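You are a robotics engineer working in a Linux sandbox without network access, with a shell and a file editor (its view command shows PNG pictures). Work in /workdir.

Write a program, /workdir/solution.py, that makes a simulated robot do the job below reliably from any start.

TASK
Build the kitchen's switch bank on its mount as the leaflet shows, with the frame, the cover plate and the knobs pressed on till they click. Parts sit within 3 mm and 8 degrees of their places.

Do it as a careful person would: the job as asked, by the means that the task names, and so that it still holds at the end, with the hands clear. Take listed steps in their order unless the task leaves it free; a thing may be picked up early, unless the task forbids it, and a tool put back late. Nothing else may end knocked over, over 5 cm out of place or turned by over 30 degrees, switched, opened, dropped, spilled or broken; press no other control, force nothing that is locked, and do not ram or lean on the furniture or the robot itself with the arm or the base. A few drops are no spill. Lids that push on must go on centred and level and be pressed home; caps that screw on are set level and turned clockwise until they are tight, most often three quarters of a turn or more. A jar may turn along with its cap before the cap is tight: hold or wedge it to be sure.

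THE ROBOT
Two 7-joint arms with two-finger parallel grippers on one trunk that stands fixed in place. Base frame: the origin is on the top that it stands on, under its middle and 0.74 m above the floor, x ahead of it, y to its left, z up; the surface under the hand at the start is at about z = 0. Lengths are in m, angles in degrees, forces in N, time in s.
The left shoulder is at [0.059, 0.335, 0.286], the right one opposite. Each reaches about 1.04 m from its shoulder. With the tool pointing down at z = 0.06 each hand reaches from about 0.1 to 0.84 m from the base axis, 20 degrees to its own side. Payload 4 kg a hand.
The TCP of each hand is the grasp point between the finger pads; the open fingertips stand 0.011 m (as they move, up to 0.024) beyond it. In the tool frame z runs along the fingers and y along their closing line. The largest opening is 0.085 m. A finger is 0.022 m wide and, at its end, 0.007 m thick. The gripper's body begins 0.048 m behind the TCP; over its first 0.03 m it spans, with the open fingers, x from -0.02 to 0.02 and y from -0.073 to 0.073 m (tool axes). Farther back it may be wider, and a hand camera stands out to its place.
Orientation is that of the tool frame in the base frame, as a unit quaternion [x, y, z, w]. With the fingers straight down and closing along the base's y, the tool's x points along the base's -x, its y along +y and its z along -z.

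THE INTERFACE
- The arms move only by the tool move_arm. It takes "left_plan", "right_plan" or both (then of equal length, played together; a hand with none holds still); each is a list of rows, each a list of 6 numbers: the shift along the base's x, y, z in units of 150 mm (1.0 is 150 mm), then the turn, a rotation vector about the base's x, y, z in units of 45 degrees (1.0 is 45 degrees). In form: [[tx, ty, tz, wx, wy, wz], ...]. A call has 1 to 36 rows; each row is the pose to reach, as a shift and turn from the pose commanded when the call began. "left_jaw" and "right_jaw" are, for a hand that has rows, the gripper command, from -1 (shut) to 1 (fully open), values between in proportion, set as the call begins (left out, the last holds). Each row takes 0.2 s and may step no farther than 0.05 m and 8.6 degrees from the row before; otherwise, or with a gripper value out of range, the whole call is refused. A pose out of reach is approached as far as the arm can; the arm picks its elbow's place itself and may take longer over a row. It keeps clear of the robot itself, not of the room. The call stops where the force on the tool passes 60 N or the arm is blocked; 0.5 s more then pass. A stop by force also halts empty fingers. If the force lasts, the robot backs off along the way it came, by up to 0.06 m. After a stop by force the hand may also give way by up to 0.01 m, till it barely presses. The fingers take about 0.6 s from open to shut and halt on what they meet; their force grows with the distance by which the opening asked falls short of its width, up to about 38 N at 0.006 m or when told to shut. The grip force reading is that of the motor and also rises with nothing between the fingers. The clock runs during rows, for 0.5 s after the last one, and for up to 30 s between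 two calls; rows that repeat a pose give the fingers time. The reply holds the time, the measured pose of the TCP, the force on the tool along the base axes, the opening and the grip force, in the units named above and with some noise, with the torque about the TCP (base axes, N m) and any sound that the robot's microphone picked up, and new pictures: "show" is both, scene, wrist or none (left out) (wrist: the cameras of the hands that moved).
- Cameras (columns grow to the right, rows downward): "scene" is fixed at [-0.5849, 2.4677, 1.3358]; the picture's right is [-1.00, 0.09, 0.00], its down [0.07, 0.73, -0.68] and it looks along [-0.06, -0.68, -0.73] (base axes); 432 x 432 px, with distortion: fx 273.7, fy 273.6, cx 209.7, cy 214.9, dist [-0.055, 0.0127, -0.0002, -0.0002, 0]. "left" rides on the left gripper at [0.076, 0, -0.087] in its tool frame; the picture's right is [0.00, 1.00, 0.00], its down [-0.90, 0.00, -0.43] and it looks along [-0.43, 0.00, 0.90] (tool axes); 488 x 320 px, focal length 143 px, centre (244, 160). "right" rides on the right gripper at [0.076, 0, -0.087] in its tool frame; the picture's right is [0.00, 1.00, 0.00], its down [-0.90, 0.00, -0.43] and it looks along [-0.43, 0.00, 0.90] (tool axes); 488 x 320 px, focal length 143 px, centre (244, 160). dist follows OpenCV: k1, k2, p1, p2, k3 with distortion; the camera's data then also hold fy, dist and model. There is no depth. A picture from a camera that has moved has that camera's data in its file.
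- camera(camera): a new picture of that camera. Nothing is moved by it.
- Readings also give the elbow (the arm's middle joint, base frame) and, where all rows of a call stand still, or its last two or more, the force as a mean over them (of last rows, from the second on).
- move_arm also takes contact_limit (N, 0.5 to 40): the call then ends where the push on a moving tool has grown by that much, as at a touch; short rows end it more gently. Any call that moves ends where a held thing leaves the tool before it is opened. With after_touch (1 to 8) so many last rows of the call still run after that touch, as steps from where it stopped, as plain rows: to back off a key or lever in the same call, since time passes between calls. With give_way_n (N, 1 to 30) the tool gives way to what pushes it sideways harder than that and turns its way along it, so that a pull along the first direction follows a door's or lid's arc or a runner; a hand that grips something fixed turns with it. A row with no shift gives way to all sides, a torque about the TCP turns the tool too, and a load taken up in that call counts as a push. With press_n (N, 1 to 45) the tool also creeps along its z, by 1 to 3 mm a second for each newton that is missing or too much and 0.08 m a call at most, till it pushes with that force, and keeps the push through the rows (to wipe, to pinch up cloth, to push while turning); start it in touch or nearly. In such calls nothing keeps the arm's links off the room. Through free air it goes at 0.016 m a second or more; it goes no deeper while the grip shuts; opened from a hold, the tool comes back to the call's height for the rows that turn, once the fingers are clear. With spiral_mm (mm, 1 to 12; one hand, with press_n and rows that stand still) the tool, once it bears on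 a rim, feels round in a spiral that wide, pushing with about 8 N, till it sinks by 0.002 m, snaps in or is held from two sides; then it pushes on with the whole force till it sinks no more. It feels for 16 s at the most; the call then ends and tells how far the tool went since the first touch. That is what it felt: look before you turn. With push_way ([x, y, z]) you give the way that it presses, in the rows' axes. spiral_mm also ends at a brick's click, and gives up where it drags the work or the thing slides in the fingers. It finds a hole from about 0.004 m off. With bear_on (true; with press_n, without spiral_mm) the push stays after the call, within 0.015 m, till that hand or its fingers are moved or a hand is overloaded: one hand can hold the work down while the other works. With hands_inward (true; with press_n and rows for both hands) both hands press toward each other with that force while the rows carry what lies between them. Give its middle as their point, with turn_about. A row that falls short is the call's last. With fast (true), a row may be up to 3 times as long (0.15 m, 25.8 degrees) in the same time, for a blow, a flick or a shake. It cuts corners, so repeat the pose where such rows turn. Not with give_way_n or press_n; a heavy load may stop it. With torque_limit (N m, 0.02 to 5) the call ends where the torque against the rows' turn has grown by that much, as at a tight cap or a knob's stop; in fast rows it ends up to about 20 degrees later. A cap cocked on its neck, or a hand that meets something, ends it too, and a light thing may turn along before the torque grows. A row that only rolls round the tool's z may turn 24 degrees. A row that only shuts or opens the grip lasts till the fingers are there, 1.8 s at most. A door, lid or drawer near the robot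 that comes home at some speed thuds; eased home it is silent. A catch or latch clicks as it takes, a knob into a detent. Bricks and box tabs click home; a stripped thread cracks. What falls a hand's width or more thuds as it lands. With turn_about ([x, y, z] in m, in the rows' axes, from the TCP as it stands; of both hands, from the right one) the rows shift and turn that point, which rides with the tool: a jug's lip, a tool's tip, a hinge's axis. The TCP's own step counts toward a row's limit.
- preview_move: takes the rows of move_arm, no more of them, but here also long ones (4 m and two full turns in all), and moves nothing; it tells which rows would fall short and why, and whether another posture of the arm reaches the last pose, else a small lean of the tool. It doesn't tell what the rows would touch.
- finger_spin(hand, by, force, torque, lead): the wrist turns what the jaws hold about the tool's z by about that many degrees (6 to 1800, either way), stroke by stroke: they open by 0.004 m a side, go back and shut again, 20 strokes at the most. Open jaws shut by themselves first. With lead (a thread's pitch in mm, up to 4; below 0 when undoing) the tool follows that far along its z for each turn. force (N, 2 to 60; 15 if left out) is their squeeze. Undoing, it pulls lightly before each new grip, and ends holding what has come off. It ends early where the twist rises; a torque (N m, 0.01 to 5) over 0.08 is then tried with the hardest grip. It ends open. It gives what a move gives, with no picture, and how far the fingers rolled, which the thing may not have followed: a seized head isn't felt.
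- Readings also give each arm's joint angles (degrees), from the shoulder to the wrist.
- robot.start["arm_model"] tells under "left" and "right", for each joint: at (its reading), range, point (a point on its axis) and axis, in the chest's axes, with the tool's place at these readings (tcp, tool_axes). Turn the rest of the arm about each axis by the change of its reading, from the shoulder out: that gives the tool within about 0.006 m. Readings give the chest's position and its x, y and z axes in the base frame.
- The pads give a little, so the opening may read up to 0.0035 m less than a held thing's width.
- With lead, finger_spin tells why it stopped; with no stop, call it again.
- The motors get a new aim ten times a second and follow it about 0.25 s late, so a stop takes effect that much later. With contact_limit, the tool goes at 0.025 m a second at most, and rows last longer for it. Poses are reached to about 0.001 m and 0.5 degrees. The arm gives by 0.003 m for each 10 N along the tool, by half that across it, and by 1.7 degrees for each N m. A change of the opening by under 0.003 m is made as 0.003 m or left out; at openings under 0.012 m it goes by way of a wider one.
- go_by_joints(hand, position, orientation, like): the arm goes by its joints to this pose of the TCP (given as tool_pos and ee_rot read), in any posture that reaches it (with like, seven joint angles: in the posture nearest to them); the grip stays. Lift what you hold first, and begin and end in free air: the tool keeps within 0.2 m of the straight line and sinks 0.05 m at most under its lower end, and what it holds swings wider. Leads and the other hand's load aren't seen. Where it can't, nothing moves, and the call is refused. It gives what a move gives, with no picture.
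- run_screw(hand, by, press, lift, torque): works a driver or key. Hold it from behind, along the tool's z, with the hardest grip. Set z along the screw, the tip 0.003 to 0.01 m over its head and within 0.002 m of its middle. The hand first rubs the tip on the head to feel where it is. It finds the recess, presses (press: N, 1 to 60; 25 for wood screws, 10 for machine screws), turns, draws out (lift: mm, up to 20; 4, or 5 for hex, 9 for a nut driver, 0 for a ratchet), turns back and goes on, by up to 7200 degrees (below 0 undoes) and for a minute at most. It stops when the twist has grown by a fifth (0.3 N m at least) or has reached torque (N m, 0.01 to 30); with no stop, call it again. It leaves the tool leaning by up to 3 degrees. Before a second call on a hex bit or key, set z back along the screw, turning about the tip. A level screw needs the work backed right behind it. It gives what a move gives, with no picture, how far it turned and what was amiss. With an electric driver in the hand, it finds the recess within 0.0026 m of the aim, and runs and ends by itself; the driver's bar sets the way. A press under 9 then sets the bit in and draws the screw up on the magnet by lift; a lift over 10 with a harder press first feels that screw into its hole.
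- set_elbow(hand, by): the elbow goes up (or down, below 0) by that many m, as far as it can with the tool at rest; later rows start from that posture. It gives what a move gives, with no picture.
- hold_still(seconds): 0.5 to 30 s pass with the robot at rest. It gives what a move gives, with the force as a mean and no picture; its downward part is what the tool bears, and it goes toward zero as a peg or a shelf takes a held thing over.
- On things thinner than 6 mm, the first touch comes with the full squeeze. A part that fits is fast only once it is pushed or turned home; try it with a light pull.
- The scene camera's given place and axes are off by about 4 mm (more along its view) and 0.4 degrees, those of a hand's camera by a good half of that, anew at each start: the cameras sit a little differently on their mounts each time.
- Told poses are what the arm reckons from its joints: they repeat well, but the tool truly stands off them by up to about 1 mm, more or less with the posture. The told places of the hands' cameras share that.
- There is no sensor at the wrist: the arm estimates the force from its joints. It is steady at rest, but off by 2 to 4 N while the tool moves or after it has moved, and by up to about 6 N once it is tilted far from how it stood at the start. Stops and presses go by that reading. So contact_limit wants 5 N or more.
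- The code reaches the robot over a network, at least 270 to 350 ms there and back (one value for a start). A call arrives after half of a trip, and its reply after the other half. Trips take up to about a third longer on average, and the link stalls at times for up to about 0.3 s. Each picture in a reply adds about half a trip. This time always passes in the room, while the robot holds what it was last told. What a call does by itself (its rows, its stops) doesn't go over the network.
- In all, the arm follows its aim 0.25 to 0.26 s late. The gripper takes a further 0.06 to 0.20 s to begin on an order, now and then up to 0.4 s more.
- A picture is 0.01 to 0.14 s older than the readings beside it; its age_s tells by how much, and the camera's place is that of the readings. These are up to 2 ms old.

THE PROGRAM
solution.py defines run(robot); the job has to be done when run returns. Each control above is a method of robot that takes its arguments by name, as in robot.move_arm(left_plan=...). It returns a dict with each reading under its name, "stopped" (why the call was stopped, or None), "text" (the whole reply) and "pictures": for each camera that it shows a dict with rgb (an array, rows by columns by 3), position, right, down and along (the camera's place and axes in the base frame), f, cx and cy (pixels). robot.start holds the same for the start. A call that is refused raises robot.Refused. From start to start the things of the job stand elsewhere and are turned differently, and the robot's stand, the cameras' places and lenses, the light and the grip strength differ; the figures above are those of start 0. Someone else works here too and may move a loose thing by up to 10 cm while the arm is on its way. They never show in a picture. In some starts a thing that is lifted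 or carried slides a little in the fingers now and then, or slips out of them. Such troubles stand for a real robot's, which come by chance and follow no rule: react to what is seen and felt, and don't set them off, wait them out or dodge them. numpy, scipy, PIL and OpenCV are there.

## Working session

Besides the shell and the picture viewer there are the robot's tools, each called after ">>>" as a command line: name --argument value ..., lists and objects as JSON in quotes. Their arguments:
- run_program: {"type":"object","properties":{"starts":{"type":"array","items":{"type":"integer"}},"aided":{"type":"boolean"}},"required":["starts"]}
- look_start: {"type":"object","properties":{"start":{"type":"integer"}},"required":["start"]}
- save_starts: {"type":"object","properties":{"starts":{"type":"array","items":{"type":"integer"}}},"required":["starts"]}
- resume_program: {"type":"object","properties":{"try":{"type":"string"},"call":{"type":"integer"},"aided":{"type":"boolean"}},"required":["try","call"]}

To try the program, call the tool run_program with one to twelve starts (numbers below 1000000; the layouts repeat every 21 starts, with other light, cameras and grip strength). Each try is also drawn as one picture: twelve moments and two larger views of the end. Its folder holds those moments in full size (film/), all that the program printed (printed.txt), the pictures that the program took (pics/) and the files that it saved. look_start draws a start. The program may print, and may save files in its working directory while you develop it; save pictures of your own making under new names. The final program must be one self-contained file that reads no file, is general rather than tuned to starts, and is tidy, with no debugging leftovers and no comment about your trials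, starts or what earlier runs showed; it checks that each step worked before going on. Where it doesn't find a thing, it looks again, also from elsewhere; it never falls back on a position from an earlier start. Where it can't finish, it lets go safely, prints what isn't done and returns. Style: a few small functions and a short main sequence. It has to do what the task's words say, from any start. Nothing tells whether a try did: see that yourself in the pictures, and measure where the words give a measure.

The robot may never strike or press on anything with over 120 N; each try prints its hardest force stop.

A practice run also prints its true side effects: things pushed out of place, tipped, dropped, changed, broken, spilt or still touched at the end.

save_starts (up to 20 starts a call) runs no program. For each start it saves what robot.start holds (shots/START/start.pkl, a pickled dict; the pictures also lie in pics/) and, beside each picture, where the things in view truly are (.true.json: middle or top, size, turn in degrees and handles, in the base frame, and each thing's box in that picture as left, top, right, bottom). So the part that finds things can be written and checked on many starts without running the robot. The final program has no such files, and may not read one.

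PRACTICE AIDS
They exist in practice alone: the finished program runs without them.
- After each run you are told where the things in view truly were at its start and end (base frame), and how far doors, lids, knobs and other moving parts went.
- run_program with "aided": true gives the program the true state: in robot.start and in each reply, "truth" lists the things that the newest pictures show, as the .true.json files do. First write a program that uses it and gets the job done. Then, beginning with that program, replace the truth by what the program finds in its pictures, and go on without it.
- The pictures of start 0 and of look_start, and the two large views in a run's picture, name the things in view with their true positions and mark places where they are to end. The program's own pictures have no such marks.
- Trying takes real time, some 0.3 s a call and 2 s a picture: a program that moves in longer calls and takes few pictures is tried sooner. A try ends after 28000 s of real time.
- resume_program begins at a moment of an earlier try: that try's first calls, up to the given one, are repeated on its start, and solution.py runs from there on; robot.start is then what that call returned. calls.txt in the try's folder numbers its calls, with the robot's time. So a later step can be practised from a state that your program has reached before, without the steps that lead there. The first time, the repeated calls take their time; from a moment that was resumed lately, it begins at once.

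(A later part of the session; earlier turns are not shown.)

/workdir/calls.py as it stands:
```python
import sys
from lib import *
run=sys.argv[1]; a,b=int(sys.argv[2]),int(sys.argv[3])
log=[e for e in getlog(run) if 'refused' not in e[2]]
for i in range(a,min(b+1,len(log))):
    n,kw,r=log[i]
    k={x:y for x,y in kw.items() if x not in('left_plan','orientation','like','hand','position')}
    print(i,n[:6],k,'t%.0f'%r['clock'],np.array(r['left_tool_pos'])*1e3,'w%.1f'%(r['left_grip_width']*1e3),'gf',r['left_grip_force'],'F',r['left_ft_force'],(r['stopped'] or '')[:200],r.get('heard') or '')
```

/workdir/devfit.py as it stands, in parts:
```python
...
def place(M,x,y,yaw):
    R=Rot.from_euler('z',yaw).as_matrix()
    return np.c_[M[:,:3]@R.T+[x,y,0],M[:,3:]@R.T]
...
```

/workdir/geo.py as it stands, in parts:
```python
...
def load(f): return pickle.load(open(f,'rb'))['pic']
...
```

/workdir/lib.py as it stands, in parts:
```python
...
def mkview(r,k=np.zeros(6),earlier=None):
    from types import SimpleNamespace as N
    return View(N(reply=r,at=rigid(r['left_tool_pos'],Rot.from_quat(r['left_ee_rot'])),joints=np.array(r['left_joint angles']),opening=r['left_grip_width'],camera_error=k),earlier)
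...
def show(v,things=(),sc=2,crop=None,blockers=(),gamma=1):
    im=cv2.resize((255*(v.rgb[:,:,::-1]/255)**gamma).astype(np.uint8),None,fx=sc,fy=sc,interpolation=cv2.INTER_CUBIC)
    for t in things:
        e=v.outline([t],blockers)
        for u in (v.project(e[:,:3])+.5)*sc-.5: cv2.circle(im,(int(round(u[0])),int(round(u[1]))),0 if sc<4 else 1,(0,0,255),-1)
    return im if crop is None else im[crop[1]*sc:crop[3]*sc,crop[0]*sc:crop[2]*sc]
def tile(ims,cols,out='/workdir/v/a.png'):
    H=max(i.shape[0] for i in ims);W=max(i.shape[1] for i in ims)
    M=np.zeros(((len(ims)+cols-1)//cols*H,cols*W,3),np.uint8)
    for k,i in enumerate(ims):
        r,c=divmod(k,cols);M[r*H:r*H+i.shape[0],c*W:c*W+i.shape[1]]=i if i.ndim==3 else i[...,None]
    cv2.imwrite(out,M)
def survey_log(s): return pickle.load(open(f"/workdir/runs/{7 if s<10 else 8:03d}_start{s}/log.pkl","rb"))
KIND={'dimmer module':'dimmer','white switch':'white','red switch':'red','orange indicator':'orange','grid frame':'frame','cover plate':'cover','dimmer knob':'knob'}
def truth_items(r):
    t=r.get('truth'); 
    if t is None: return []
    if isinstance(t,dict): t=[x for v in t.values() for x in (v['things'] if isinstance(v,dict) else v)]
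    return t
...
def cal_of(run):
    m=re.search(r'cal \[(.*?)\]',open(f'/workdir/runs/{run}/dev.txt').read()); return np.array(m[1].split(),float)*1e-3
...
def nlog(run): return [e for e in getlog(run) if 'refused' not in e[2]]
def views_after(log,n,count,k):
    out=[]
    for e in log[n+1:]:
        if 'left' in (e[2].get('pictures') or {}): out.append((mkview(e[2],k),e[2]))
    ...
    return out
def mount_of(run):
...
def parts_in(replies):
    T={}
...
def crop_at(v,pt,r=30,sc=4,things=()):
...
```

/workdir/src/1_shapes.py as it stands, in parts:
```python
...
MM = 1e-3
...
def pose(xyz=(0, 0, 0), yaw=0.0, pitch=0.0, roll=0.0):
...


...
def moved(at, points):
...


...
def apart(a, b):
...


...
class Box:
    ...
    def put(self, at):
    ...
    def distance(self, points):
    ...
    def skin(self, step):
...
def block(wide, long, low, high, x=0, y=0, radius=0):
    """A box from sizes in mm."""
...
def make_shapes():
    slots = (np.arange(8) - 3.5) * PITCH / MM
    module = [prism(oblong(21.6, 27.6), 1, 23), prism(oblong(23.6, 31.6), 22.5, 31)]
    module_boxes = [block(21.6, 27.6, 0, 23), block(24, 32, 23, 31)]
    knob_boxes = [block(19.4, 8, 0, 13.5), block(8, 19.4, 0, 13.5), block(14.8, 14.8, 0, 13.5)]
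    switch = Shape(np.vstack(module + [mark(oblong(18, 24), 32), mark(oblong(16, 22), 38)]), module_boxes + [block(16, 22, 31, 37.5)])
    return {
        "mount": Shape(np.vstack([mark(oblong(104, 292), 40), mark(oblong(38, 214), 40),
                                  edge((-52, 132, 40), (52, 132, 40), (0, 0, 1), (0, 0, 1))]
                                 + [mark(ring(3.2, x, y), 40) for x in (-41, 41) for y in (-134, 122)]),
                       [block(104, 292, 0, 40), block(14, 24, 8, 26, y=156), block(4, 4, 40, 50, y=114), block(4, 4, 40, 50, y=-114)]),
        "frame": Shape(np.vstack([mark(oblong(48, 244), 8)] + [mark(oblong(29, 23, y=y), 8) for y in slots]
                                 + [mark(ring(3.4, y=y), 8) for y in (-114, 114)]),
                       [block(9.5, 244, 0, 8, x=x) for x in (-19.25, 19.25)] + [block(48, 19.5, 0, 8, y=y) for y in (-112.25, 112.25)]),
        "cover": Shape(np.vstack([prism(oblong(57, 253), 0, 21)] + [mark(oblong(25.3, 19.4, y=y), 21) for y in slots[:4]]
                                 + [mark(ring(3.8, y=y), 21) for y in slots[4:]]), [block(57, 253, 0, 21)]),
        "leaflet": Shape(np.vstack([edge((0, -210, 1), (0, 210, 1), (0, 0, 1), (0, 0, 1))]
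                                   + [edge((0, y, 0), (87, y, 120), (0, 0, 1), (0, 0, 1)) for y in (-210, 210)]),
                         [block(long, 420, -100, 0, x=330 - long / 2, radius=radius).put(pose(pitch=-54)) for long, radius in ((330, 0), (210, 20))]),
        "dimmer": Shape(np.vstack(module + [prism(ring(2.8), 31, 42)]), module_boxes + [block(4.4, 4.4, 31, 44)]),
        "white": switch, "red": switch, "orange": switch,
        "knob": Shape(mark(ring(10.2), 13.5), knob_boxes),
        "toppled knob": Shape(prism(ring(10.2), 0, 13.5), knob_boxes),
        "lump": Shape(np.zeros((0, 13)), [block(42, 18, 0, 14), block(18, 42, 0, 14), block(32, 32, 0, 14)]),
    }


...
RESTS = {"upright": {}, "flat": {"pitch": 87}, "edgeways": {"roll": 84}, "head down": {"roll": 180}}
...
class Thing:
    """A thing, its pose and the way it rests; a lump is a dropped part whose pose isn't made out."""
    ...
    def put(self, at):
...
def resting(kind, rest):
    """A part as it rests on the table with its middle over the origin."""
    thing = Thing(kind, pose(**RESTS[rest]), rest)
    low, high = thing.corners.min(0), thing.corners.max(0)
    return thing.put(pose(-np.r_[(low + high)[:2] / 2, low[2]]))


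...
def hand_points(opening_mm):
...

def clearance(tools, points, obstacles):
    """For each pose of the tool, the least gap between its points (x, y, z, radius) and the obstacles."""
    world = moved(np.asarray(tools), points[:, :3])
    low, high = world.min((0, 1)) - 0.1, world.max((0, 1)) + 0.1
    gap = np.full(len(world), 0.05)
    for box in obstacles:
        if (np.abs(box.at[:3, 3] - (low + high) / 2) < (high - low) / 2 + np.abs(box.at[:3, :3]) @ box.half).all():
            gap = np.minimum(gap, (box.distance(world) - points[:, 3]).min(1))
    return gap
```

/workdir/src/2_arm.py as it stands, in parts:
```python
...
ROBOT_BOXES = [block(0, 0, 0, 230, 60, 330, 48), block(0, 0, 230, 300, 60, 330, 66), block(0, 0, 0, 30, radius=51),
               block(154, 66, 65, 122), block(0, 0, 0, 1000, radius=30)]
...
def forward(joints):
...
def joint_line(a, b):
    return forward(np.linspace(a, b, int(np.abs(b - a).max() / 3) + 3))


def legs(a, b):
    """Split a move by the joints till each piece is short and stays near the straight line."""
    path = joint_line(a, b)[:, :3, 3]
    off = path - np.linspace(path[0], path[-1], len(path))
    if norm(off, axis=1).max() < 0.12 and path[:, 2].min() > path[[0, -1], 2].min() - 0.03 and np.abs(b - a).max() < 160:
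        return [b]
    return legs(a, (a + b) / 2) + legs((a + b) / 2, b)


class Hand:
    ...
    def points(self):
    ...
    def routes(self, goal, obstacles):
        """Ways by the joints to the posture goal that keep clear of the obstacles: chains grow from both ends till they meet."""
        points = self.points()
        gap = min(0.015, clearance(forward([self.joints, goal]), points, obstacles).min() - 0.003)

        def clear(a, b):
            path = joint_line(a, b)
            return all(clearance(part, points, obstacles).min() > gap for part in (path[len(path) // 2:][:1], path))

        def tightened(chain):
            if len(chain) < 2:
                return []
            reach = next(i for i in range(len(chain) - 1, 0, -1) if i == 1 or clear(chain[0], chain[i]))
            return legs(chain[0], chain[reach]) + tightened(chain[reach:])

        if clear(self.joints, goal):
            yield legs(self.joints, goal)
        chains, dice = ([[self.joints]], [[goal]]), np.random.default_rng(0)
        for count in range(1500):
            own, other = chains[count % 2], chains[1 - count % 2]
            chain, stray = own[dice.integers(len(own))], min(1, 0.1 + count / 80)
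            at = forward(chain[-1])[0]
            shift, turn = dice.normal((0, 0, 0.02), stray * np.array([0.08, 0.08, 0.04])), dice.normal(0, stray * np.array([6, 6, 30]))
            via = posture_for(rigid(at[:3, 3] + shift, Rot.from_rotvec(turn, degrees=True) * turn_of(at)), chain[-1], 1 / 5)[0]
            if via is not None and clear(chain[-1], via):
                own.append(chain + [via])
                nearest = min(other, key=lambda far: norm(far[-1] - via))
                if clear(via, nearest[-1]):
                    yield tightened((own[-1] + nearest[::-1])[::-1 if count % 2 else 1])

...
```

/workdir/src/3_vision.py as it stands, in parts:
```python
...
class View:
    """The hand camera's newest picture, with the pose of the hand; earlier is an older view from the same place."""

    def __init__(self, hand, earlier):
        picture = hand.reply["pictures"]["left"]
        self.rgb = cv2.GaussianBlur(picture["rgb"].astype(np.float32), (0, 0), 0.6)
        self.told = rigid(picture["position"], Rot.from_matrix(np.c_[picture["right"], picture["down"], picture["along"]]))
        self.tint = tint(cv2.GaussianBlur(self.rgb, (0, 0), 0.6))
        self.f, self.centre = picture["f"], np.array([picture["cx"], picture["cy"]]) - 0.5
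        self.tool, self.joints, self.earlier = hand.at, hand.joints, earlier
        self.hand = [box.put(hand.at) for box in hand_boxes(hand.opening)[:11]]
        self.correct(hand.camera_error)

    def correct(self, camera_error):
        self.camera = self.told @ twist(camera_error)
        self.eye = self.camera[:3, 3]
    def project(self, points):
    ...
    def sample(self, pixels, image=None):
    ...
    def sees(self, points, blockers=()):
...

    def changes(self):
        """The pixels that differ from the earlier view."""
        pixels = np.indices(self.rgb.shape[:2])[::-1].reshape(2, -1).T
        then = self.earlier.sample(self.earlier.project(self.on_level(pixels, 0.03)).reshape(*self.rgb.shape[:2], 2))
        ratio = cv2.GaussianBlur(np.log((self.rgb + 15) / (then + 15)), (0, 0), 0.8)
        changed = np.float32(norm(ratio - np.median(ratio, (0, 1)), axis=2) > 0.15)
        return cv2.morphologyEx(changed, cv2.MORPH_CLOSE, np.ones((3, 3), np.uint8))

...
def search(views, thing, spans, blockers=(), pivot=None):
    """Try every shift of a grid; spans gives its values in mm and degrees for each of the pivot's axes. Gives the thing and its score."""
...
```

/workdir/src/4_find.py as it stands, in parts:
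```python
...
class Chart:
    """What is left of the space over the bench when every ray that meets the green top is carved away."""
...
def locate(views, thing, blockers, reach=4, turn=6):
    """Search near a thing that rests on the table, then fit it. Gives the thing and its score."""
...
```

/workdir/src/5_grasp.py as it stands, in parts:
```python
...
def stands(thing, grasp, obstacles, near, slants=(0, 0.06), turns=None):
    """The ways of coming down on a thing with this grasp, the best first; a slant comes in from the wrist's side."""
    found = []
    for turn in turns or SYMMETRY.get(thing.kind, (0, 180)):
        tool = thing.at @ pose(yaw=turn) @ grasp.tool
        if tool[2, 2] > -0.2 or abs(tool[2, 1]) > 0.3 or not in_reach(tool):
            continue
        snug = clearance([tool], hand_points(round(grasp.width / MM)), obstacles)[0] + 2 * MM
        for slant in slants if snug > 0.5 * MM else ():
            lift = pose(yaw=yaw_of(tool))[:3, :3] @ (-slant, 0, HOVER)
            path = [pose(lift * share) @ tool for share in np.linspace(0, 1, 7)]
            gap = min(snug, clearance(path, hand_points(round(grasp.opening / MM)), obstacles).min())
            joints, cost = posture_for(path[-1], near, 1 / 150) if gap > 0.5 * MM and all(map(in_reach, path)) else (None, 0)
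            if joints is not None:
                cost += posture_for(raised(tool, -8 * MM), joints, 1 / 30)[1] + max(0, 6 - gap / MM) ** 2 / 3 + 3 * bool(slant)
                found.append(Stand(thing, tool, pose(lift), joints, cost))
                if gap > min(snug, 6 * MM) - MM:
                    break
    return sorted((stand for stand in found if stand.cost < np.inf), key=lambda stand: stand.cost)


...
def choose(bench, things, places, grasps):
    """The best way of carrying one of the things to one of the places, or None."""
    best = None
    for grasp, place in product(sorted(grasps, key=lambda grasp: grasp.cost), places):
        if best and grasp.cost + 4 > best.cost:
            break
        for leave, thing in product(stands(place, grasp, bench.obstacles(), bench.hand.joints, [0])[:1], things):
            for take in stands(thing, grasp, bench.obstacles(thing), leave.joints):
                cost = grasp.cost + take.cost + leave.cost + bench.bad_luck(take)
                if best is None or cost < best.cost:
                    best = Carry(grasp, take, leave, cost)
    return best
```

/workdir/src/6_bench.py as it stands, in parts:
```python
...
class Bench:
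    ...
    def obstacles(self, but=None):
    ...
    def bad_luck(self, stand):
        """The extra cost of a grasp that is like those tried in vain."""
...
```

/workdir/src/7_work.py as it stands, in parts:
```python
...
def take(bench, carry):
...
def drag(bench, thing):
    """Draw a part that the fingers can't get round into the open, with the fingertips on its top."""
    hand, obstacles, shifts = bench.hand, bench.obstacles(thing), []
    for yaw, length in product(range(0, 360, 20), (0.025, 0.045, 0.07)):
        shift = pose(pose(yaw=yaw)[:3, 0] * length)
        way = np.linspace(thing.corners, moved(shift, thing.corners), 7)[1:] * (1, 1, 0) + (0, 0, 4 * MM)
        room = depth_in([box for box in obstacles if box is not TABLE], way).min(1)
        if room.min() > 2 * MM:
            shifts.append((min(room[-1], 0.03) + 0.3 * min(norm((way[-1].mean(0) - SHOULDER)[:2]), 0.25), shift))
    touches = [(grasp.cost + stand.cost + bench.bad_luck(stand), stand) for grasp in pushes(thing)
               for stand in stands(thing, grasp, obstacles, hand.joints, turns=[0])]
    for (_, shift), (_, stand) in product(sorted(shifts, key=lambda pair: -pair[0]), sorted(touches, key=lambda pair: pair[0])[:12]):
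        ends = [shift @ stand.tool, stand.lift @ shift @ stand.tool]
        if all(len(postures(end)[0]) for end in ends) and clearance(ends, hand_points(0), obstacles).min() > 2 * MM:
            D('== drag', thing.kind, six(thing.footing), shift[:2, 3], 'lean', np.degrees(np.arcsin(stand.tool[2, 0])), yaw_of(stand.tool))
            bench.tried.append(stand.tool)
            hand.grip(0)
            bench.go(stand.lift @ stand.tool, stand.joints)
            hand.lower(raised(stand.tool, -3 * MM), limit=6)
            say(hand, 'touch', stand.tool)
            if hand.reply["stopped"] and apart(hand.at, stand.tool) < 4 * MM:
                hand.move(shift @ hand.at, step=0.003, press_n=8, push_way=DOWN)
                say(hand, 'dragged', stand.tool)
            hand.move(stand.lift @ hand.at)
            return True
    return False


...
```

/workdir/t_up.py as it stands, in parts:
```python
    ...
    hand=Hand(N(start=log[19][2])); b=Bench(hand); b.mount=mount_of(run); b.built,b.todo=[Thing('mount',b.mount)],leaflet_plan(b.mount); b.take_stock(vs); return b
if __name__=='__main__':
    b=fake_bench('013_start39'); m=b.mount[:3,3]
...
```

```bash
cd /workdir && cat > st.py <<'E'
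import re,glob,sys,collections,numpy as np
H=collections.defaultdict(list);P=collections.defaultdict(list)
for pre in sys.argv[1:]:
  for f in sorted(glob.glob(f'runs/{pre}*/dev.txt')):
    kind=None
    for l in open(f):
        w=l.split()
        if len(w)<3: continue
        if w[1]=='==': kind=w[2]
        m=re.search(r'\] \w+ \[(.*?)\] ([-\d.e]+)(?: ([-\d.e]+))?',l)
        if w[1]=='held0': H[kind].append((float(m[2]),f[5:-8],w[0]))
        if w[1]=='placed':
            v=np.array(m[1].split(),float); P[kind].append((float(m[2]),np.hypot(*v[:2]).round(1),v[2],f[5:-8],w[0]))
for k,v in H.items(): v.sort(); print('held0',k,len(v),v[:3],'med',v[len(v)//2][0])
for k,v in P.items():
    v.sort(); print('placed',k,len(v),'score',[(x[0],x[3],x[4]) for x in v[:2]],'med',v[len(v)//2][0],'xy max',sorted(float(x[1]) for x in v)[-3:],'z',sorted(float(x[2]) for x in v)[:3],sorted(float(x[2]) for x in v)[-3:])
E
python st.py 014 015 | cut -c1-260; python - <<'E' | head
from lib import *
log=nlog('015_start12'); last=None
for i,(n,kw,r) in enumerate(log):
    for t in truth_items(r):
        if t['name']=='switch leaflet' and (t['centre'],t['yaw'])!=last: last=(t['centre'],t['yaw']); print(i,last)
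E
```

```text
held0 frame 12 [(0.6439, '014_start8', '[33]'), (0.6589, '015_start14', '[32]'), (0.6648, '015_start12', '[34]')] med 0.7618
held0 dimmer 46 [(0.2976, '014_start1', '[104]'), (0.2992, '014_start3', '[76]'), (0.3188, '015_start14', '[245]')] med 0.4962
held0 white 24 [(0.4011, '014_start3', '[149]'), (0.4268, '015_start11', '[794]'), (0.4869, '014_start8', '[163]')] med 0.6464
held0 knob 37 [(0.3412, '015_start7', '[879]'), (0.3513, '015_start14', '[1061]'), (0.3734, '015_start7', '[941]')] med 0.621
held0 red 11 [(0.5899, '015_start14', '[765]'), (0.6104, '015_start11', '[820]'), (0.6141, '015_start7', '[453]')] med 0.6426
held0 orange 21 [(0.5212, '015_start2', '[1001]'), (0.5428, '015_start2', '[1149]'), (0.5436, '015_start7', '[658]')] med 0.6484
held0 cover 3 [(0.8433, '015_start11', '[871]'), (0.8685, '015_start7', '[680]'), (0.9201, '015_start14', '[907]')] med 0.8685
placed frame 11 score [(0.5483, '014_start8', '[44]'), (0.5526, '015_start12', '[53]')] med 0.5774 xy max [1.0, 1.0, 1.4] z [-1.0, -1.0, -1.0] [0.0, 0.0, 0.0]
placed dimmer 24 score [(0.3573, '014_start8', '[67]'), (0.365, '014_start8', '[114]')] med 0.4519 xy max [1.4, 1.4, 3.2] z [-4.0, -2.0, -1.0] [1.0, 2.0, 4.0]
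placed white 8 score [(0.3567, '015_start2', '[812]'), (0.4414, '015_start11', '[812]')] med 0.4734 xy max [1.0, 1.4, 2.0] z [-14.0, -1.0, 0.0] [0.0, -0.0, -0.0]
placed red 4 score [(0.3392, '015_start2', '[836]'), (0.5177, '015_start11', '[837]')] med 0.5216 xy max [1.4, 1.4, 5.7] z [-10.0, 0.0, 0.0] [0.0, 0.0, 1.0]
placed orange 3 score [(0.5128, '015_start14', '[899]'), (0.5223, '015_start11', '[865]')] med 0.5223 xy max [0.0, 1.0, 1.0] z [0.0, 0.0, 1.0] [0.0, 0.0, 1.0]
placed cover 3 score [(0.5831, '015_start7', '[697]'), (0.5868, '015_start11', '[888]')] med 0.5868 xy max [0.0, 0.0, 1.0] z [0.0, 0.0, 0.0] [0.0, 0.0, 0.0]
placed knob 6 score [(0.3537, '015_start7', '[896]'), (0.3667, '015_start7', '[958]')] med 0.4042 xy max [2.0, 2.2, 2.2] z [-3.0, -2.0, -2.0] [-0.0, -0.0, -0.0]
2 ([0.611, 0.489, 0.133], -89.0)
206 ([0.613, 0.488, 0.133], -89.0)
```

```bash
cd /workdir && cat > st2.py <<'E'
from lib import *
import sys,collections
rows=collections.defaultdict(list)
for pre in sys.argv[1:]:
  for f in sorted(glob.glob(f'runs/{pre}*/dev.txt')):
    run=f.split('/')[1]; log=None; mid=None
    for l in open(f):
        w=l.split()
        if len(w)>2 and w[1]=='lump': mid=np.array(re.search(r'lump \d+ \[(.*?)\]',l)[1].split(),float)*1e-3; size=int(w[2])
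        if len(w)>2 and w[1]=='ways':
            n=int(w[0][1:-1]); log=log or nlog(run)
            ways=re.findall(r'(\w+/[a-z ]+?) ([-\d.]+)',l); best=max(ways,key=lambda x:float(x[1])+.03*(not x[0].startswith('knob'))*(1+('upright' in x[0])))
            T=[t for t in parts_in([e[2] for e in log[n-2:n+1]]) if norm(np.array(t['centre'][:2])-mid[:2])<.02]
            key=(KIND[T[0]['name']].replace('red','white').replace('orange','white'),int(round(T[0]['tilt']/3)*3)) if T else ('ghost',0)
            rows[key].append((float(best[1]),best[0]))
for k,v in sorted(rows.items()):
    c=collections.defaultdict(list)
    for s,n in v: c[n].append(s)
    print(k,{n:(len(s),min(s),max(s)) for n,s in c.items()})
E
python st2.py 014 015 | cut -c1-330
```

```text
('dimmer', 0) {'dimmer/upright': (14, 0.27, 0.4), 'white/upright': (1, 0.0, 0.0)}
('dimmer', 84) {'dimmer/edgeways': (7, 0.13, 0.29), 'dimmer/upright': (1, 0.23, 0.23)}
('dimmer', 87) {'dimmer/flat': (4, 0.23, 0.28), 'white/head down': (1, 0.21, 0.21)}
('dimmer', 138) {'white/upright': (5, 0.09, 0.13), 'dimmer/upright': (3, 0.12, 0.13), 'dimmer/head down': (1, 0.14, 0.14), 'white/head down': (1, 0.17, 0.17)}
('ghost', 0) {'dimmer/flat': (1, 0.09, 0.09), 'knob/flat': (14, 0.13, 0.25), 'dimmer/head down': (15, 0.1, 0.25), 'dimmer/upright': (1, 0.15, 0.15), 'white/upright': (4, 0.14, 0.17), 'white/head down': (4, 0.19, 0.22), 'white/flat': (1, 0.12, 0.12)}
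('knob', 0) {'knob/upright': (5, 0.4, 0.56)}
('knob', 87) {'knob/flat': (11, 0.22, 0.35)}
('knob', 90) {'knob/upright': (1, 0.24, 0.24)}
('knob', 180) {'knob/upright': (1, 0.59, 0.59)}
('white', 0) {'white/upright': (23, 0.37, 0.52)}
('white', 84) {'white/edgeways': (11, 0.3, 0.39)}
('white', 87) {'white/flat': (5, 0.37, 0.45)}
```

```bash
cd /workdir && cat > t_rec_data.py <<'E'
from lib import *
import sys
out=[]
for pre in sys.argv[1:]:
  for f in sorted(glob.glob(f'runs/{pre}*/dev.txt')):
    run=f.split('/')[1]; log=None; seen=[]
    for l in open(f):
        w=l.split()
        if len(w)>2 and w[1]=='STOCK': stock=int(w[0][1:-1])
        if len(w)>2 and w[1]=='lump': mid=np.array(re.search(r'lump \d+ \[(.*?)\]',l)[1].split(),float)*1e-3; n0=int(w[0][1:-1])
        if len(w)>2 and w[1]=='ways':
            n=int(w[0][1:-1]); log=log or nlog(run)
            if any(norm(mid-m)<.006 for m in seen): continue
            seen.append(mid)
            pic=lambda a,b:[{k:v for k,v in e[2].items() if k!='text'} for e in log[a:b] if 'left' in (e[2].get('pictures') or {})]
            near=pic(n0+1,n+1); far=sorted(pic(max(1,stock-30),stock+1)[-10:],key=lambda r:norm(np.array(r['pictures']['left']['position'])-mid))[:3]
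            T=[t for t in parts_in(near+far) if norm(np.array(t['centre'][:2])-mid[:2])<.02]
            out.append(dict(run=run,n=n,mid=mid,near=near,far=far,truth=T[:1],cal=cal_of(run),mount=mount_of(run)))
pickle.dump(out,open('rec.pk','wb')); print(len(out),sum(not o['truth'] for o in out))
E
python t_rec_data.py 014 015; ls -la rec.pk; python - <<'E'
from lib import *
R=pickle.load(open('rec.pk','rb'))
ims=[]
for o in R:
    if o['truth'] and o['truth'][0]['tilt']>30 and o['truth'][0]['name']!='white switch' and o['near'] and len(ims)<36:
        for r in o['near'][:2]:
            v=mkview(r,o['cal']); im=crop_at(v,o['truth'][0]['centre'],r=26,sc=3); im=np.ascontiguousarray(im)
            cv2.putText(im,'%s %d'%(KIND[o['truth'][0]['name']],o['truth'][0]['tilt']),(2,12),0,.4,(255,255,0)); ims.append(im)
tile(ims,8)
E
```

```text
Traceback (most recent call last):
  File "/workdir/t_rec_data.py", line 16, in <module>
    near=pic(n0+1,n+1); far=sorted(pic(max(1,stock-30),stock+1)[-10:],key=lambda r:norm(np.array(r['pictures']['left']['position'])-mid))[:3]
                                             ^^^^^
NameError: name 'stock' is not defined. Did you mean: 'block'?
ls: cannot access 'rec.pk': No such file or directory
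Traceback (most recent call last):
  File "<stdin>", line 2, in <module>
FileNotFoundError: [Errno 2] No such file or directory: 'rec.pk'
```

View /workdir/v/a.png

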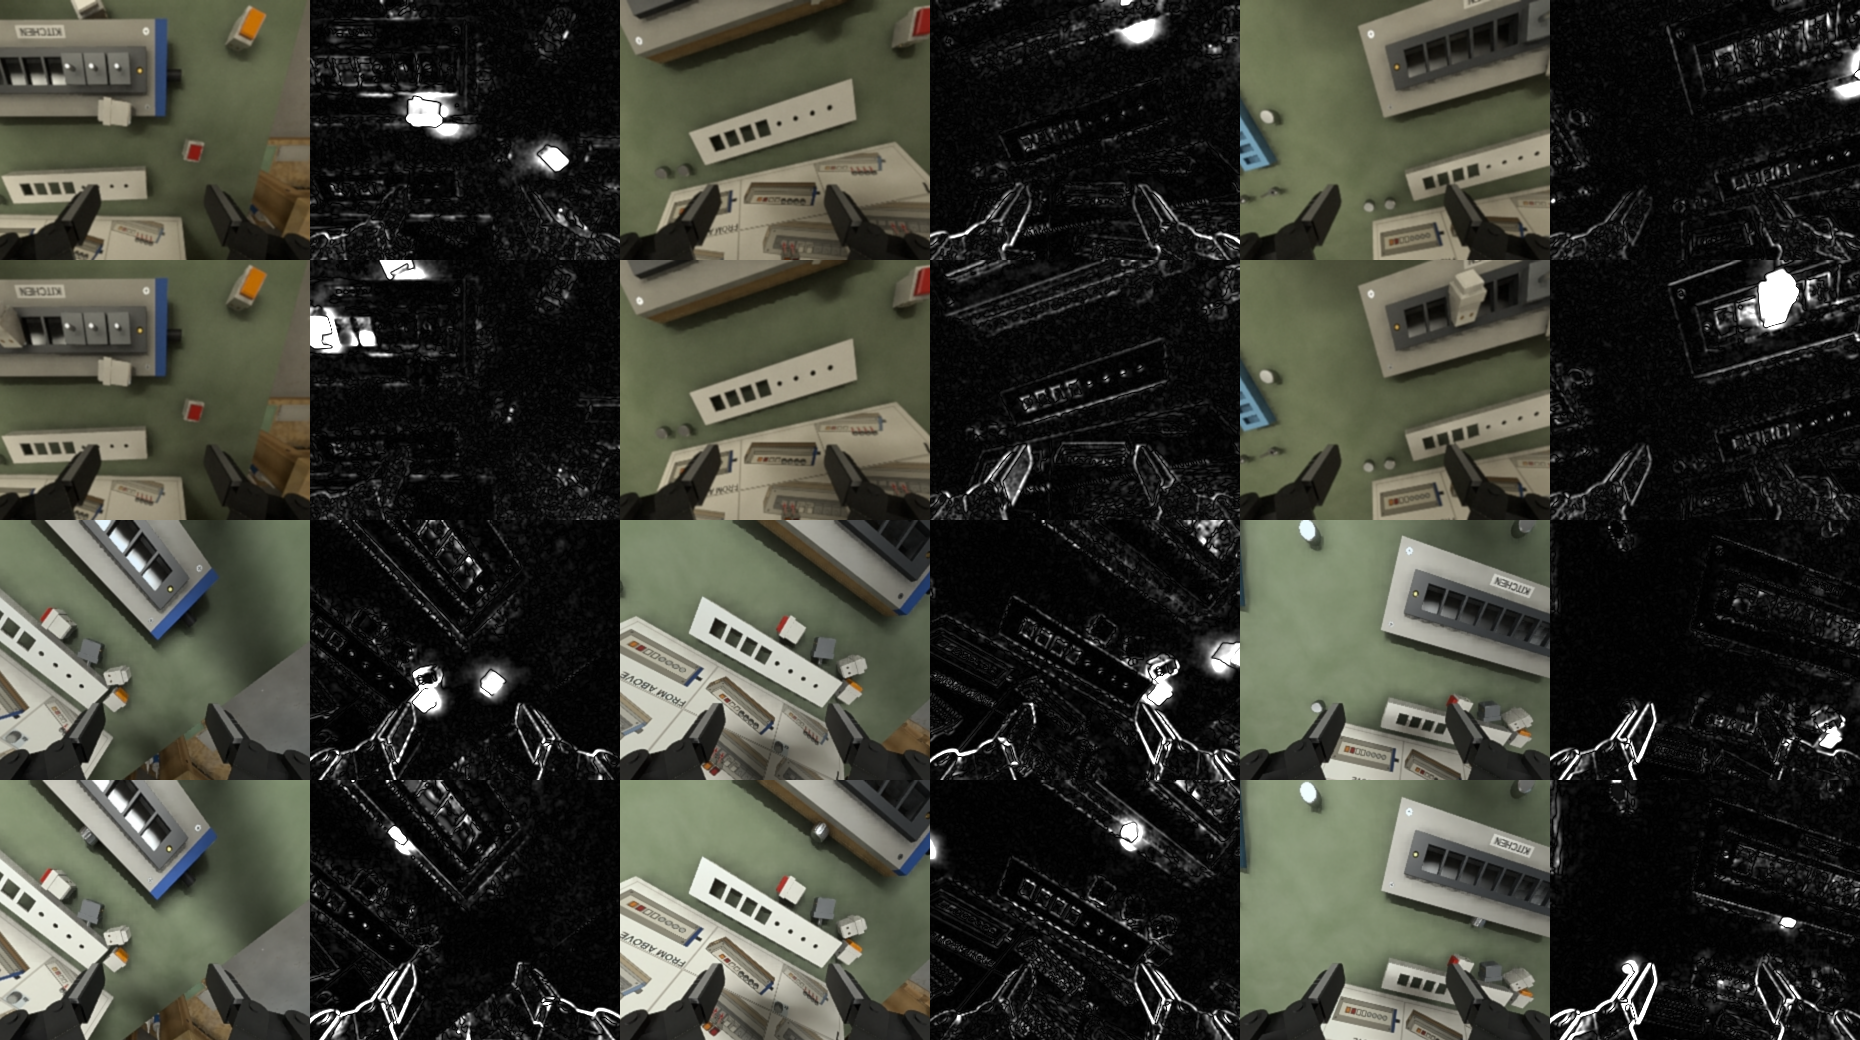

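```bash
cd /workdir && sed -i 's/log=None; seen=\[\]/log=None; seen=[]; stock=None/; s/n=int(w\[0\]\[1:-1\]); log=log or nlog(run)/n=int(w[0][1:-1]); log=log or nlog(run); stock=stock if stock and n0-stock<40 else n0/' t_rec_data.py && python t_rec_data.py 014 015 && python - <<'E'
from lib import *
R=pickle.load(open('rec.pk','rb'))
ims=[]
for o in R:
    if o['truth'] and o['truth'][0]['tilt']>30 and o['truth'][0]['name']!='white switch' and o['near'] and len(ims)<32:
        for r in o['near'][:1]:
            v=mkview(r,o['cal']); im=crop_at(v,o['truth'][0]['centre'],r=24,sc=3); im=np.ascontiguousarray(im)
            cv2.putText(im,'%s %d'%(KIND[o['truth'][0]['name']],o['truth'][0]['tilt']),(2,12),0,.4,(255,255,0)); ims.append(im)
tile(ims,8)
print([len(o['near']) for o in R])
E
```

```text
67 12
[3, 3, 2, 3, 3, 3, 3, 3, 3, 2, 3, 2, 2, 3, 3, 2, 2, 2, 2, 3, 3, 2, 3, 2, 3, 3, 3, 2, 3, 3, 3, 3, 3, 3, 3, 3, 3, 3, 2, 3, 3, 3, 3, 3, 3, 3, 2, 2, 3, 2, 3, 3, 3, 3, 3, 3, 2, 2, 3, 3, 3, 3, 3, 3, 3, 2, 3]
```

View /workdir/v/a.png

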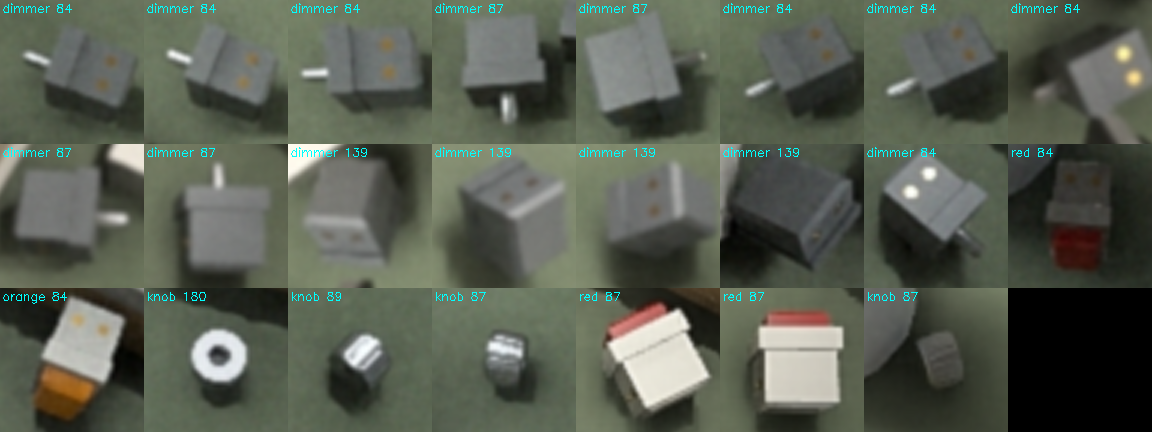

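```bash
cd /workdir && cp -r src src_015 && python - <<'E'
import re
p='src/1_shapes.py'; s=open(p).read()
s=s.replace('''    thing = Thing(kind, pose(**RESTS[rest]), rest)
''','''    on_spindle = (kind, rest) == ("dimmer", "head down")
    thing = Thing(kind, pose(roll=139) if on_spindle else pose(**RESTS[rest]), rest)
''')
open(p,'w').write(s)
E
cat > t_rec.py <<'E'
from lib import *
import lib,sys,time
from multiprocessing import Pool
R=pickle.load(open('rec.pk','rb'))
def outline_fit(chart,thing):
    fills=[]
    for view,bare in zip(chart.views,chart.bare):
        mask=np.zeros(bare.shape,np.uint8)
        for box in thing.boxes:
            cv2.fillConvexPoly(mask,cv2.convexHull(np.int32(view.project(box.skin(1)[:,:3])*8)),1,shift=3)
        rim=cv2.dilate(mask,np.ones((7,7),np.uint8))-mask
        if mask.sum()>20 and view.sees(thing.corners).mean()>.7: fills.append((bare[rim>0].mean(),bare[mask>0].mean(),(0.2/apart(view.camera,thing.at))**2))
    return np.array(fills).reshape(-1,3)
def one(o):
    views=[mkview(r,o['cal']) for r in o['near']+o['far']]
    chart=Chart(views,o['mount']); blockers=Thing('mount',o['mount']).boxes+ROBOT_BOXES
    ways=[(kind,rest,yaw) for kind,rest,yaw in product(('dimmer','knob','white'),RESTS,range(0,360,45))
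          if yaw<(180 if rest=='upright' or (rest=='head down' and kind!='dimmer') else 360) and (kind!='knob' or (rest,yaw)==('upright',0) or rest=='flat' and yaw<180)]
    out=[]
    for kind,rest,yaw in ways:
        t,s=locate(views,resting(kind,rest).put(pose((*o['mid'][:2],0),yaw)),blockers,6,20)
        out.append((kind,rest,t.footing,s,outline_fit(chart,t)))
    return out
if __name__=='__main__':
    t=time.time(); res=Pool(2).map(one,R); pickle.dump(res,open('rec_res.pk','wb')); print(time.time()-t)
E
OMP_NUM_THREADS=1 python t_rec.py
cat > t_rec2.py <<'E'
from lib import *
import collections,sys
R=pickle.load(open('rec.pk','rb')); res=pickle.load(open('rec_res.pk','rb'))
def sil(f,a): return np.average(f[:,0]-a*f[:,1],weights=f[:,2]) if len(f) else 0
def true_of(o):
    if not o['truth']: return ('ghost','')
    t=o['truth'][0]; k=KIND[t['name']].replace('red','white').replace('orange','white'); tl=t['tilt']
    return k,('upright' if tl<10 or k=='knob' and tl>170 else 'head down' if tl>120 else 'flat' if tl>85.5 or k=='knob' else 'edgeways')
for w,a in ((0,1),(.3,1),(.5,1),(1,1),(.5,2),(1,2)):
    bad=[];tr=[];gh=[];mg=[]
    for o,r in zip(R,res):
        sc=[s+w*sil(f,a) for k,rest,ft,s,f in r]; i=np.argmax(sc); T=true_of(o)
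        if T[0]=='ghost': gh.append(sc[i]); continue
        tr.append(sc[i])
        mg.append(max(s for s,x in zip(sc,r) if x[:2]==T)-max(s for s,x in zip(sc,r) if x[:2]!=T))
        if r[i][:2]!=T: bad.append((o['run'][2:],o['n'],'/'.join(T),'/'.join(r[i][:2]),round(sc[i],2)))
    print(w,a,'true',np.sort(tr)[:6],'ghost',np.sort(gh)[-4:],'margins',np.sort(mg)[:8]); print('   ',len(bad),str(bad).replace('np.float64','')[:500])
E
python t_rec2.py
```

```text
258.3996503353119
0 1 true [0.12 0.13 0.18 0.21 0.21 0.21] ghost [0.19 0.21 0.22 0.23] margins [-0.05 -0.04 -0.    0.01  0.03  0.03  0.03  0.03]
    3 [('5_start11', 348, 'dimmer/flat', 'white/head down', (0.21)), ('5_start14', 1055, 'knob/flat', 'knob/upright', (0.25)), ('5_start2', 555, 'dimmer/upright', 'dimmer/head down', (0.12))]
0.3 1 true [0.13 0.26 0.33 0.38 0.38 0.42] ghost [0.25 0.26 0.27 0.28] margins [-0.04 -0.01 -0.01  0.04  0.04  0.04  0.04  0.05]
    3 [('5_start11', 348, 'dimmer/flat', 'white/head down', (0.38)), ('5_start14', 1055, 'knob/flat', 'knob/upright', (0.43)), ('5_start2', 555, 'dimmer/upright', 'dimmer/head down', (0.13))]
0.5 1 true [0.13 0.34 0.44 0.49 0.5  0.52] ghost [0.31 0.32 0.32 0.32] margins [-0.06 -0.01  0.01  0.04  0.05  0.05  0.05  0.06]
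    2 [('5_start11', 348, 'dimmer/flat', 'white/flat', (0.52)), ('5_start2', 555, 'dimmer/upright', 'dimmer/head down', (0.13))]
1 1 true [0.13 0.56 0.67 0.7  0.77 0.85] ghost [0.4  0.44 0.54 0.54] margins [-0.1  -0.01  0.04  0.04  0.05  0.06  0.06  0.07]
    2 [('5_start11', 348, 'dimmer/flat', 'white/flat', (0.87)), ('5_start2', 555, 'dimmer/upright', 'dimmer/head down', (0.13))]
0.5 2 true [0.12 0.21 0.38 0.39 0.43 0.44] ghost [0.24 0.26 0.28 0.31] margins [-0.06 -0.01  0.05  0.06  0.06  0.06  0.06  0.06]
    2 [('5_start11', 348, 'dimmer/flat', 'white/flat', (0.44)), ('5_start2', 555, 'dimmer/upright', 'dimmer/head down', (0.12))]
1 2 true [0.12 0.29 0.52 0.54 0.59 0.69] ghost [0.34 0.35 0.41 0.45] margins [-0.1  -0.01  0.04  0.05  0.05  0.06  0.07  0.07]
    2 [('5_start11', 348, 'dimmer/flat', 'white/flat', (0.71)), ('5_start2', 555, 'dimmer/upright', 'dimmer/head down', (0.12))]
```

```bash
cd /workdir && python calls.py 015_start6 34 37 | cut -c1-170; grep -E "^\[(6[0-9]|7[0-5])\]" runs/015_start6/dev.txt | cut -c1-170; python - <<'E'
from lib import *
log=nlog('015_start6'); k=cal_of('015_start6')
vs=views_after(log,37,10,k)
print([t for t in parts_in([r for v,r in vs]) if t['name']=='grid frame'])
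tile([show(v,sc=1) for v,r in vs[:6]],3)
E
```

```text
34 move_a {'show': 'wrist'} t119 [386.8 518.6  24.5] w55.2 gf 35.6 F [-0.6, -0.3, -2.2]  
35 move_a {} t121 [387.5 518.6  78.9] w55.2 gf 36.2 F [1.3, 2.3, -2.4]  
36 go_by_ {} t122 [295.  540.3 108.3] w0.0 gf 28.7 F [-0.2, 0.7, -2.3] stopped (left hand): the held thing left the tool; the commanded pose is now the measured one 
37 move_a {} t123 [297.  539.4 138.6] w0.0 gf 28.3 F [-1.6, 2.8, -0.4]  
[62] STOCK
[62] leaflet [1.7  1.5  1.37 1.35 1.31 0.76]
[62] cover [2.1  1.48 1.26 1.1  0.84 0.71]
[62] frame [1.45 0.34 0.33 0.33 0.33 0.32]
[62] clouds [(4561, 304, 568, 54), (16, 315, 537, 85), (16, 322, 515, 82), (14, 317, 597, 83), (12, 313, 563, 19)]
[62] lump 4561 [304.05 567.58  53.95] [270.71 413.36   3.  ] [338.71 665.36  91.  ]
[75] ways dimmer/upright 0.06 dimmer/flat 0.09 dimmer/edgeways 0.13 dimmer/head down 0.17 knob/upright 0.15 knob/flat 0.15 white/upright 0.08 white/flat 0.07 white/edgewa
[75] module [1.8  1.77 1.71 1.71 1.63 1.61 1.46 0.98 0.8  0.71 0.64 0.6 ]
[75] knob [2.25 2.09 2.03 2.01 0.84 0.69 0.62 0.58 0.53]
[75] found leaflet(665,544,1) cover(464,460,-2) frame(661,355,-90) white/head down(301,573,5) white(188,713,57) white(395,755,86) dimmer(324,790,89) orange(461,623,-15) r
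[75] TROUBLE it can't be reached
[{'name': 'grid frame', 'centre': [0.308, 0.534, 0.046], 'size': [0.244, 0.048, 0.008], 'yaw': -84.0, 'tilt': 4, 'foot_top_z': [0.04, 0.052]}]
```

View /workdir/v/a.png

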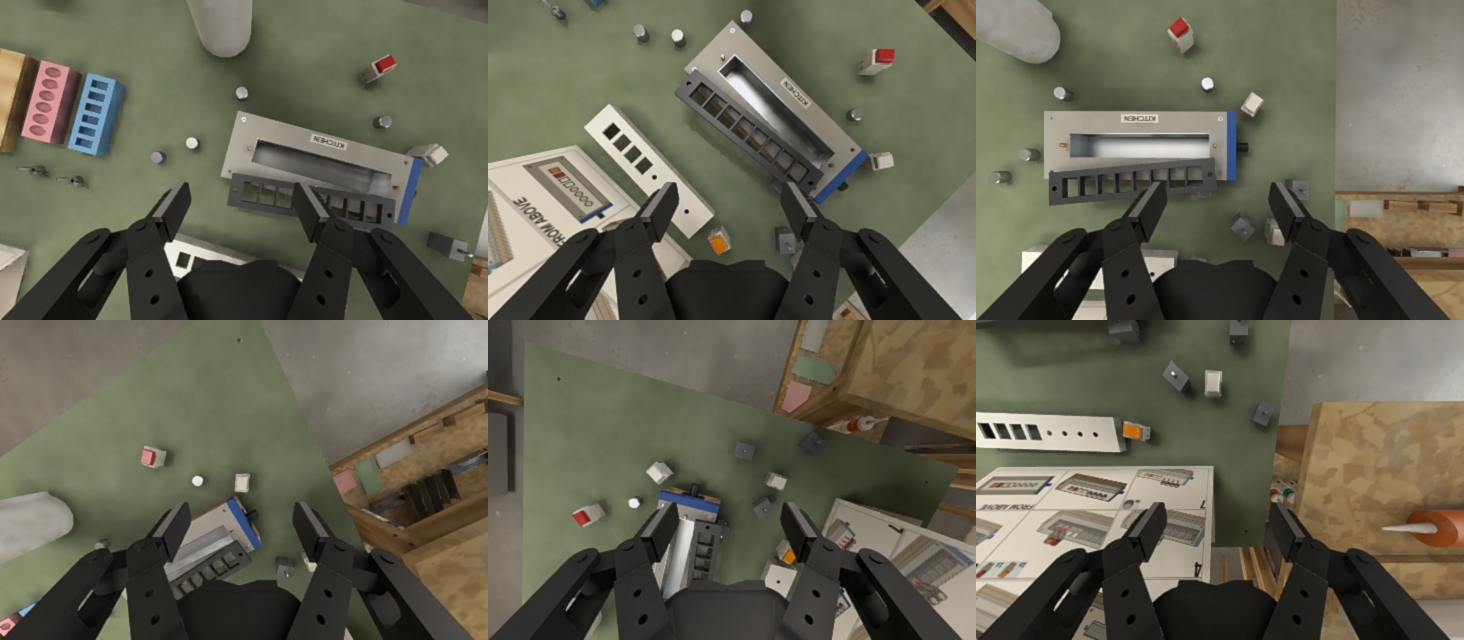

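```bash
cd /workdir && for fam in leaflet cover frame; do echo -n "$fam: "; for d in runs/013_* runs/014_* runs/015_*; do grep -m1 -E "^\[[0-9]+\] $fam \[" $d/dev.txt | sed -E 's/.*\[ *([0-9.]+) +([0-9.]+).*/\1\/\2/' ; done | sort -n | tr '\n' ' '; echo; done; for fam in module:8 knob:4; do echo -n "$fam: "; for d in runs/013_* runs/014_* runs/015_*; do grep -m1 -E "^\[[0-9]+\] ${fam%:*} \[" $d/dev.txt | sed -E 's/.*\[ *(.*)\]/\1/' | awk -v n=${fam#*:} '{print $n"/"$(n+1)}' ; done | sort -n | tr '\n' ' '; echo; done
```

```text
leaflet: 1.46/1.36 1.61/1.35 1.65/1.39 1.65/1.52 1.69/1.43 1.7/1.35 1.7/1.49 1.73/1.33 1.73/1.48 1.74/1.37 1.75/1.33 1.76/1.22 1.76/1.43 1.77/1.39 1.78/1.45 1.78/1.46 1.78/1.46 1.78/1.49 1.79/1.47 1.82/1.41 1.82/1.47 1.82/1.48 1.83/1.48 1.87/1.52 
cover: 1.96/1.46 1.99/1.42 1.99/1.44 2./1.5 2.04/1.45 2.04/1.46 2.04/1.46 2.04/1.46 2.04/1.49 2.06/1.1 2.07/1.46 2.07/1.48 2.08/1.24 2.08/1.47 2.08/1.51 2.09/1.47 2.09/1.51 2.1/1.48 2.12/1.45 2.12/1.51 2.12/1.52 2.14/1.5 2.14/1.51 2.14/1.53 
frame: 1.41/0.35 1.43/0.34 1.45/0.34 1.47/1.31 1.51/0.73 1.54/0.38 1.56/0.32 1.59/0.34 1.66/0.5 1.68/0.88 1.68/0.91 1.68/0.91 1.69/0.91 1.72/0.32 1.72/0.35 1.75/0.32 1.75/0.49 1.76/0.96 1.77/0.47 1.79/0.94 1.81/1.02 1.84/0.4 1.84/1.08 1.96/1.13 
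module:8: 1.41/0.84 1.42/0.87 1.45/0.78 1.46/0.75 1.48/0.79 1.51/0.74 
knob:4: 1.63/0.93 1.75/0.95 1.75/1.16 1.76/0.62 1.78/0.87 1.79/0.89 1.79/0.93 1.8/0.85 1.82/0.98 1.84/0.88 1.84/0.9 1.86/0.79 1.86/1.01 1.88/0.92 1.9/0.94 1.92/0.84 1.93/0.84 1.94/0.71 1.94/0.71 1.97/0.65 1.97/0.73 2./0.86 2.02/0.98 2.04/0.91 
```

```bash
cd /workdir && python - <<'E'
def edit(p,*pairs):
    s=open(p).read()
    for a,b in pairs:
        assert s.count(a)==1,(p,a[:60],s.count(a))
        s=s.replace(a,b)
    open(p,'w').write(s)
edit('src/1_shapes.py',('''def clearance(tools, points, obstacles):
    """For each pose of the tool, the least gap between its points (x, y, z, radius) and the obstacles."""
    world = moved(np.asarray(tools), points[:, :3])
    low, high = world.min((0, 1)) - 0.1, world.max((0, 1)) + 0.1
    gap = np.full(len(world), 0.05)
    for box in obstacles:
        if (np.abs(box.at[:3, 3] - (low + high) / 2) < (high - low) / 2 + np.abs(box.at[:3, :3]) @ box.half).all():
            gap = np.minimum(gap, (box.distance(world) - points[:, 3]).min(1))
    return gap
''','''def gaps(tools, points, obstacles):
    """For each pose of the tool and each obstacle, the least gap to the tool's points (x, y, z, radius)."""
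    world = moved(np.asarray(tools), points[:, :3])
    low, high = world.min((0, 1)) - 0.12, world.max((0, 1)) + 0.12
    gap = np.full((len(world), len(obstacles)), 0.05)
    for i, box in enumerate(obstacles):
        if (np.abs(box.at[:3, 3] - (low + high) / 2) < (high - low) / 2 + np.abs(box.at[:3, :3]) @ box.half).all():
            gap[:, i] = (box.distance(world) - points[:, 3]).min(1)
    return gap
'''),
('[block(long, 420, -100, 0,','[block(long, 436, -100, 0,'))
edit('src/2_arm.py',
('''    return forward(np.linspace(a, b, int(np.abs(b - a).max() / 3) + 3))''','''    return np.linspace(a, b, int(np.abs(b - a).max() / 3) + 3)'''),
('''    path = joint_line(a, b)[:, :3, 3]
''','''    path = forward(joint_line(a, b))[:, :3, 3]
'''),
('''        points = self.points()
        gap = min(0.015, clearance(forward([self.joints, goal]), points, obstacles).min() - 0.003)

        def clear(a, b):
            path = joint_line(a, b)
            return all(clearance(part, points, obstacles).min() > gap for part in (path[len(path) // 2:][:1], path))
''','''        points, ends = self.points(), np.array([self.joints, goal])
        at_ends = gaps(forward(ends), points, obstacles)

        def clear(a, b):
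            line = joint_line(a, b)
            needed = np.minimum((at_ends + (0.4 * norm(line[:, None] - ends, axis=2)[..., None] - 2) * MM).min(1), 15 * MM)
            return all((gaps(forward(line[part]), points, obstacles) > needed[part]).all() for part in ([len(line) // 2], slice(None)))
'''))
edit('src/3_vision.py',
('''    """The hand camera's newest picture, with the pose of the hand; earlier is an older view from the same place."""''',
 '''    """The hand camera's newest picture, with the pose of the hand and what has changed since an earlier view from there."""'''),
('''        self.tool, self.joints, self.earlier = hand.at, hand.joints, earlier
''','''        self.tool, self.joints = hand.at, hand.joints
'''),
('''        self.correct(hand.camera_error)

    def correct''','''        self.correct(hand.camera_error)
        self.changed = self.differences(earlier) if earlier else None

    def correct'''),
('''    def changes(self):
        """The pixels that differ from the earlier view."""
''','''    def differences(self, earlier):
'''),
('then = self.earlier.sample(self.earlier.project(','then = earlier.sample(earlier.project('))
edit('src/5_grasp.py',
('snug = clearance([tool], hand_points(round(grasp.width / MM)), obstacles)[0] + 2 * MM','snug = gaps([tool], hand_points(round(grasp.width / MM)), obstacles).min() + 2 * MM'),
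('clearance(path, hand_points','gaps(path, hand_points'),
('cost = grasp.cost + take.cost + leave.cost + bench.bad_luck(take)','cost = grasp.cost + take.cost + leave.cost + bench.bad_luck(take) + bench.bad_luck(leave)'))
edit('src/7_work.py',('clearance(ends, hand_points(0)','gaps(ends, hand_points(0)'))
E
grep -n "clearance\|\.earlier\|changes" src/*.py
```

```text
src/4_find.py:85:        if not any(view.earlier for view in self.views):
src/4_find.py:89:        changed = {view: np.array([view.sample(view.project(level), changes) for level in points])
src/4_find.py:90:                   for view in self.views if view.earlier for changes in [view.changes()]}
src/6_bench.py:51:            if joints is not None and clearance([tool], self.hand.points(), self.obstacles())[0] > 0.015:
```

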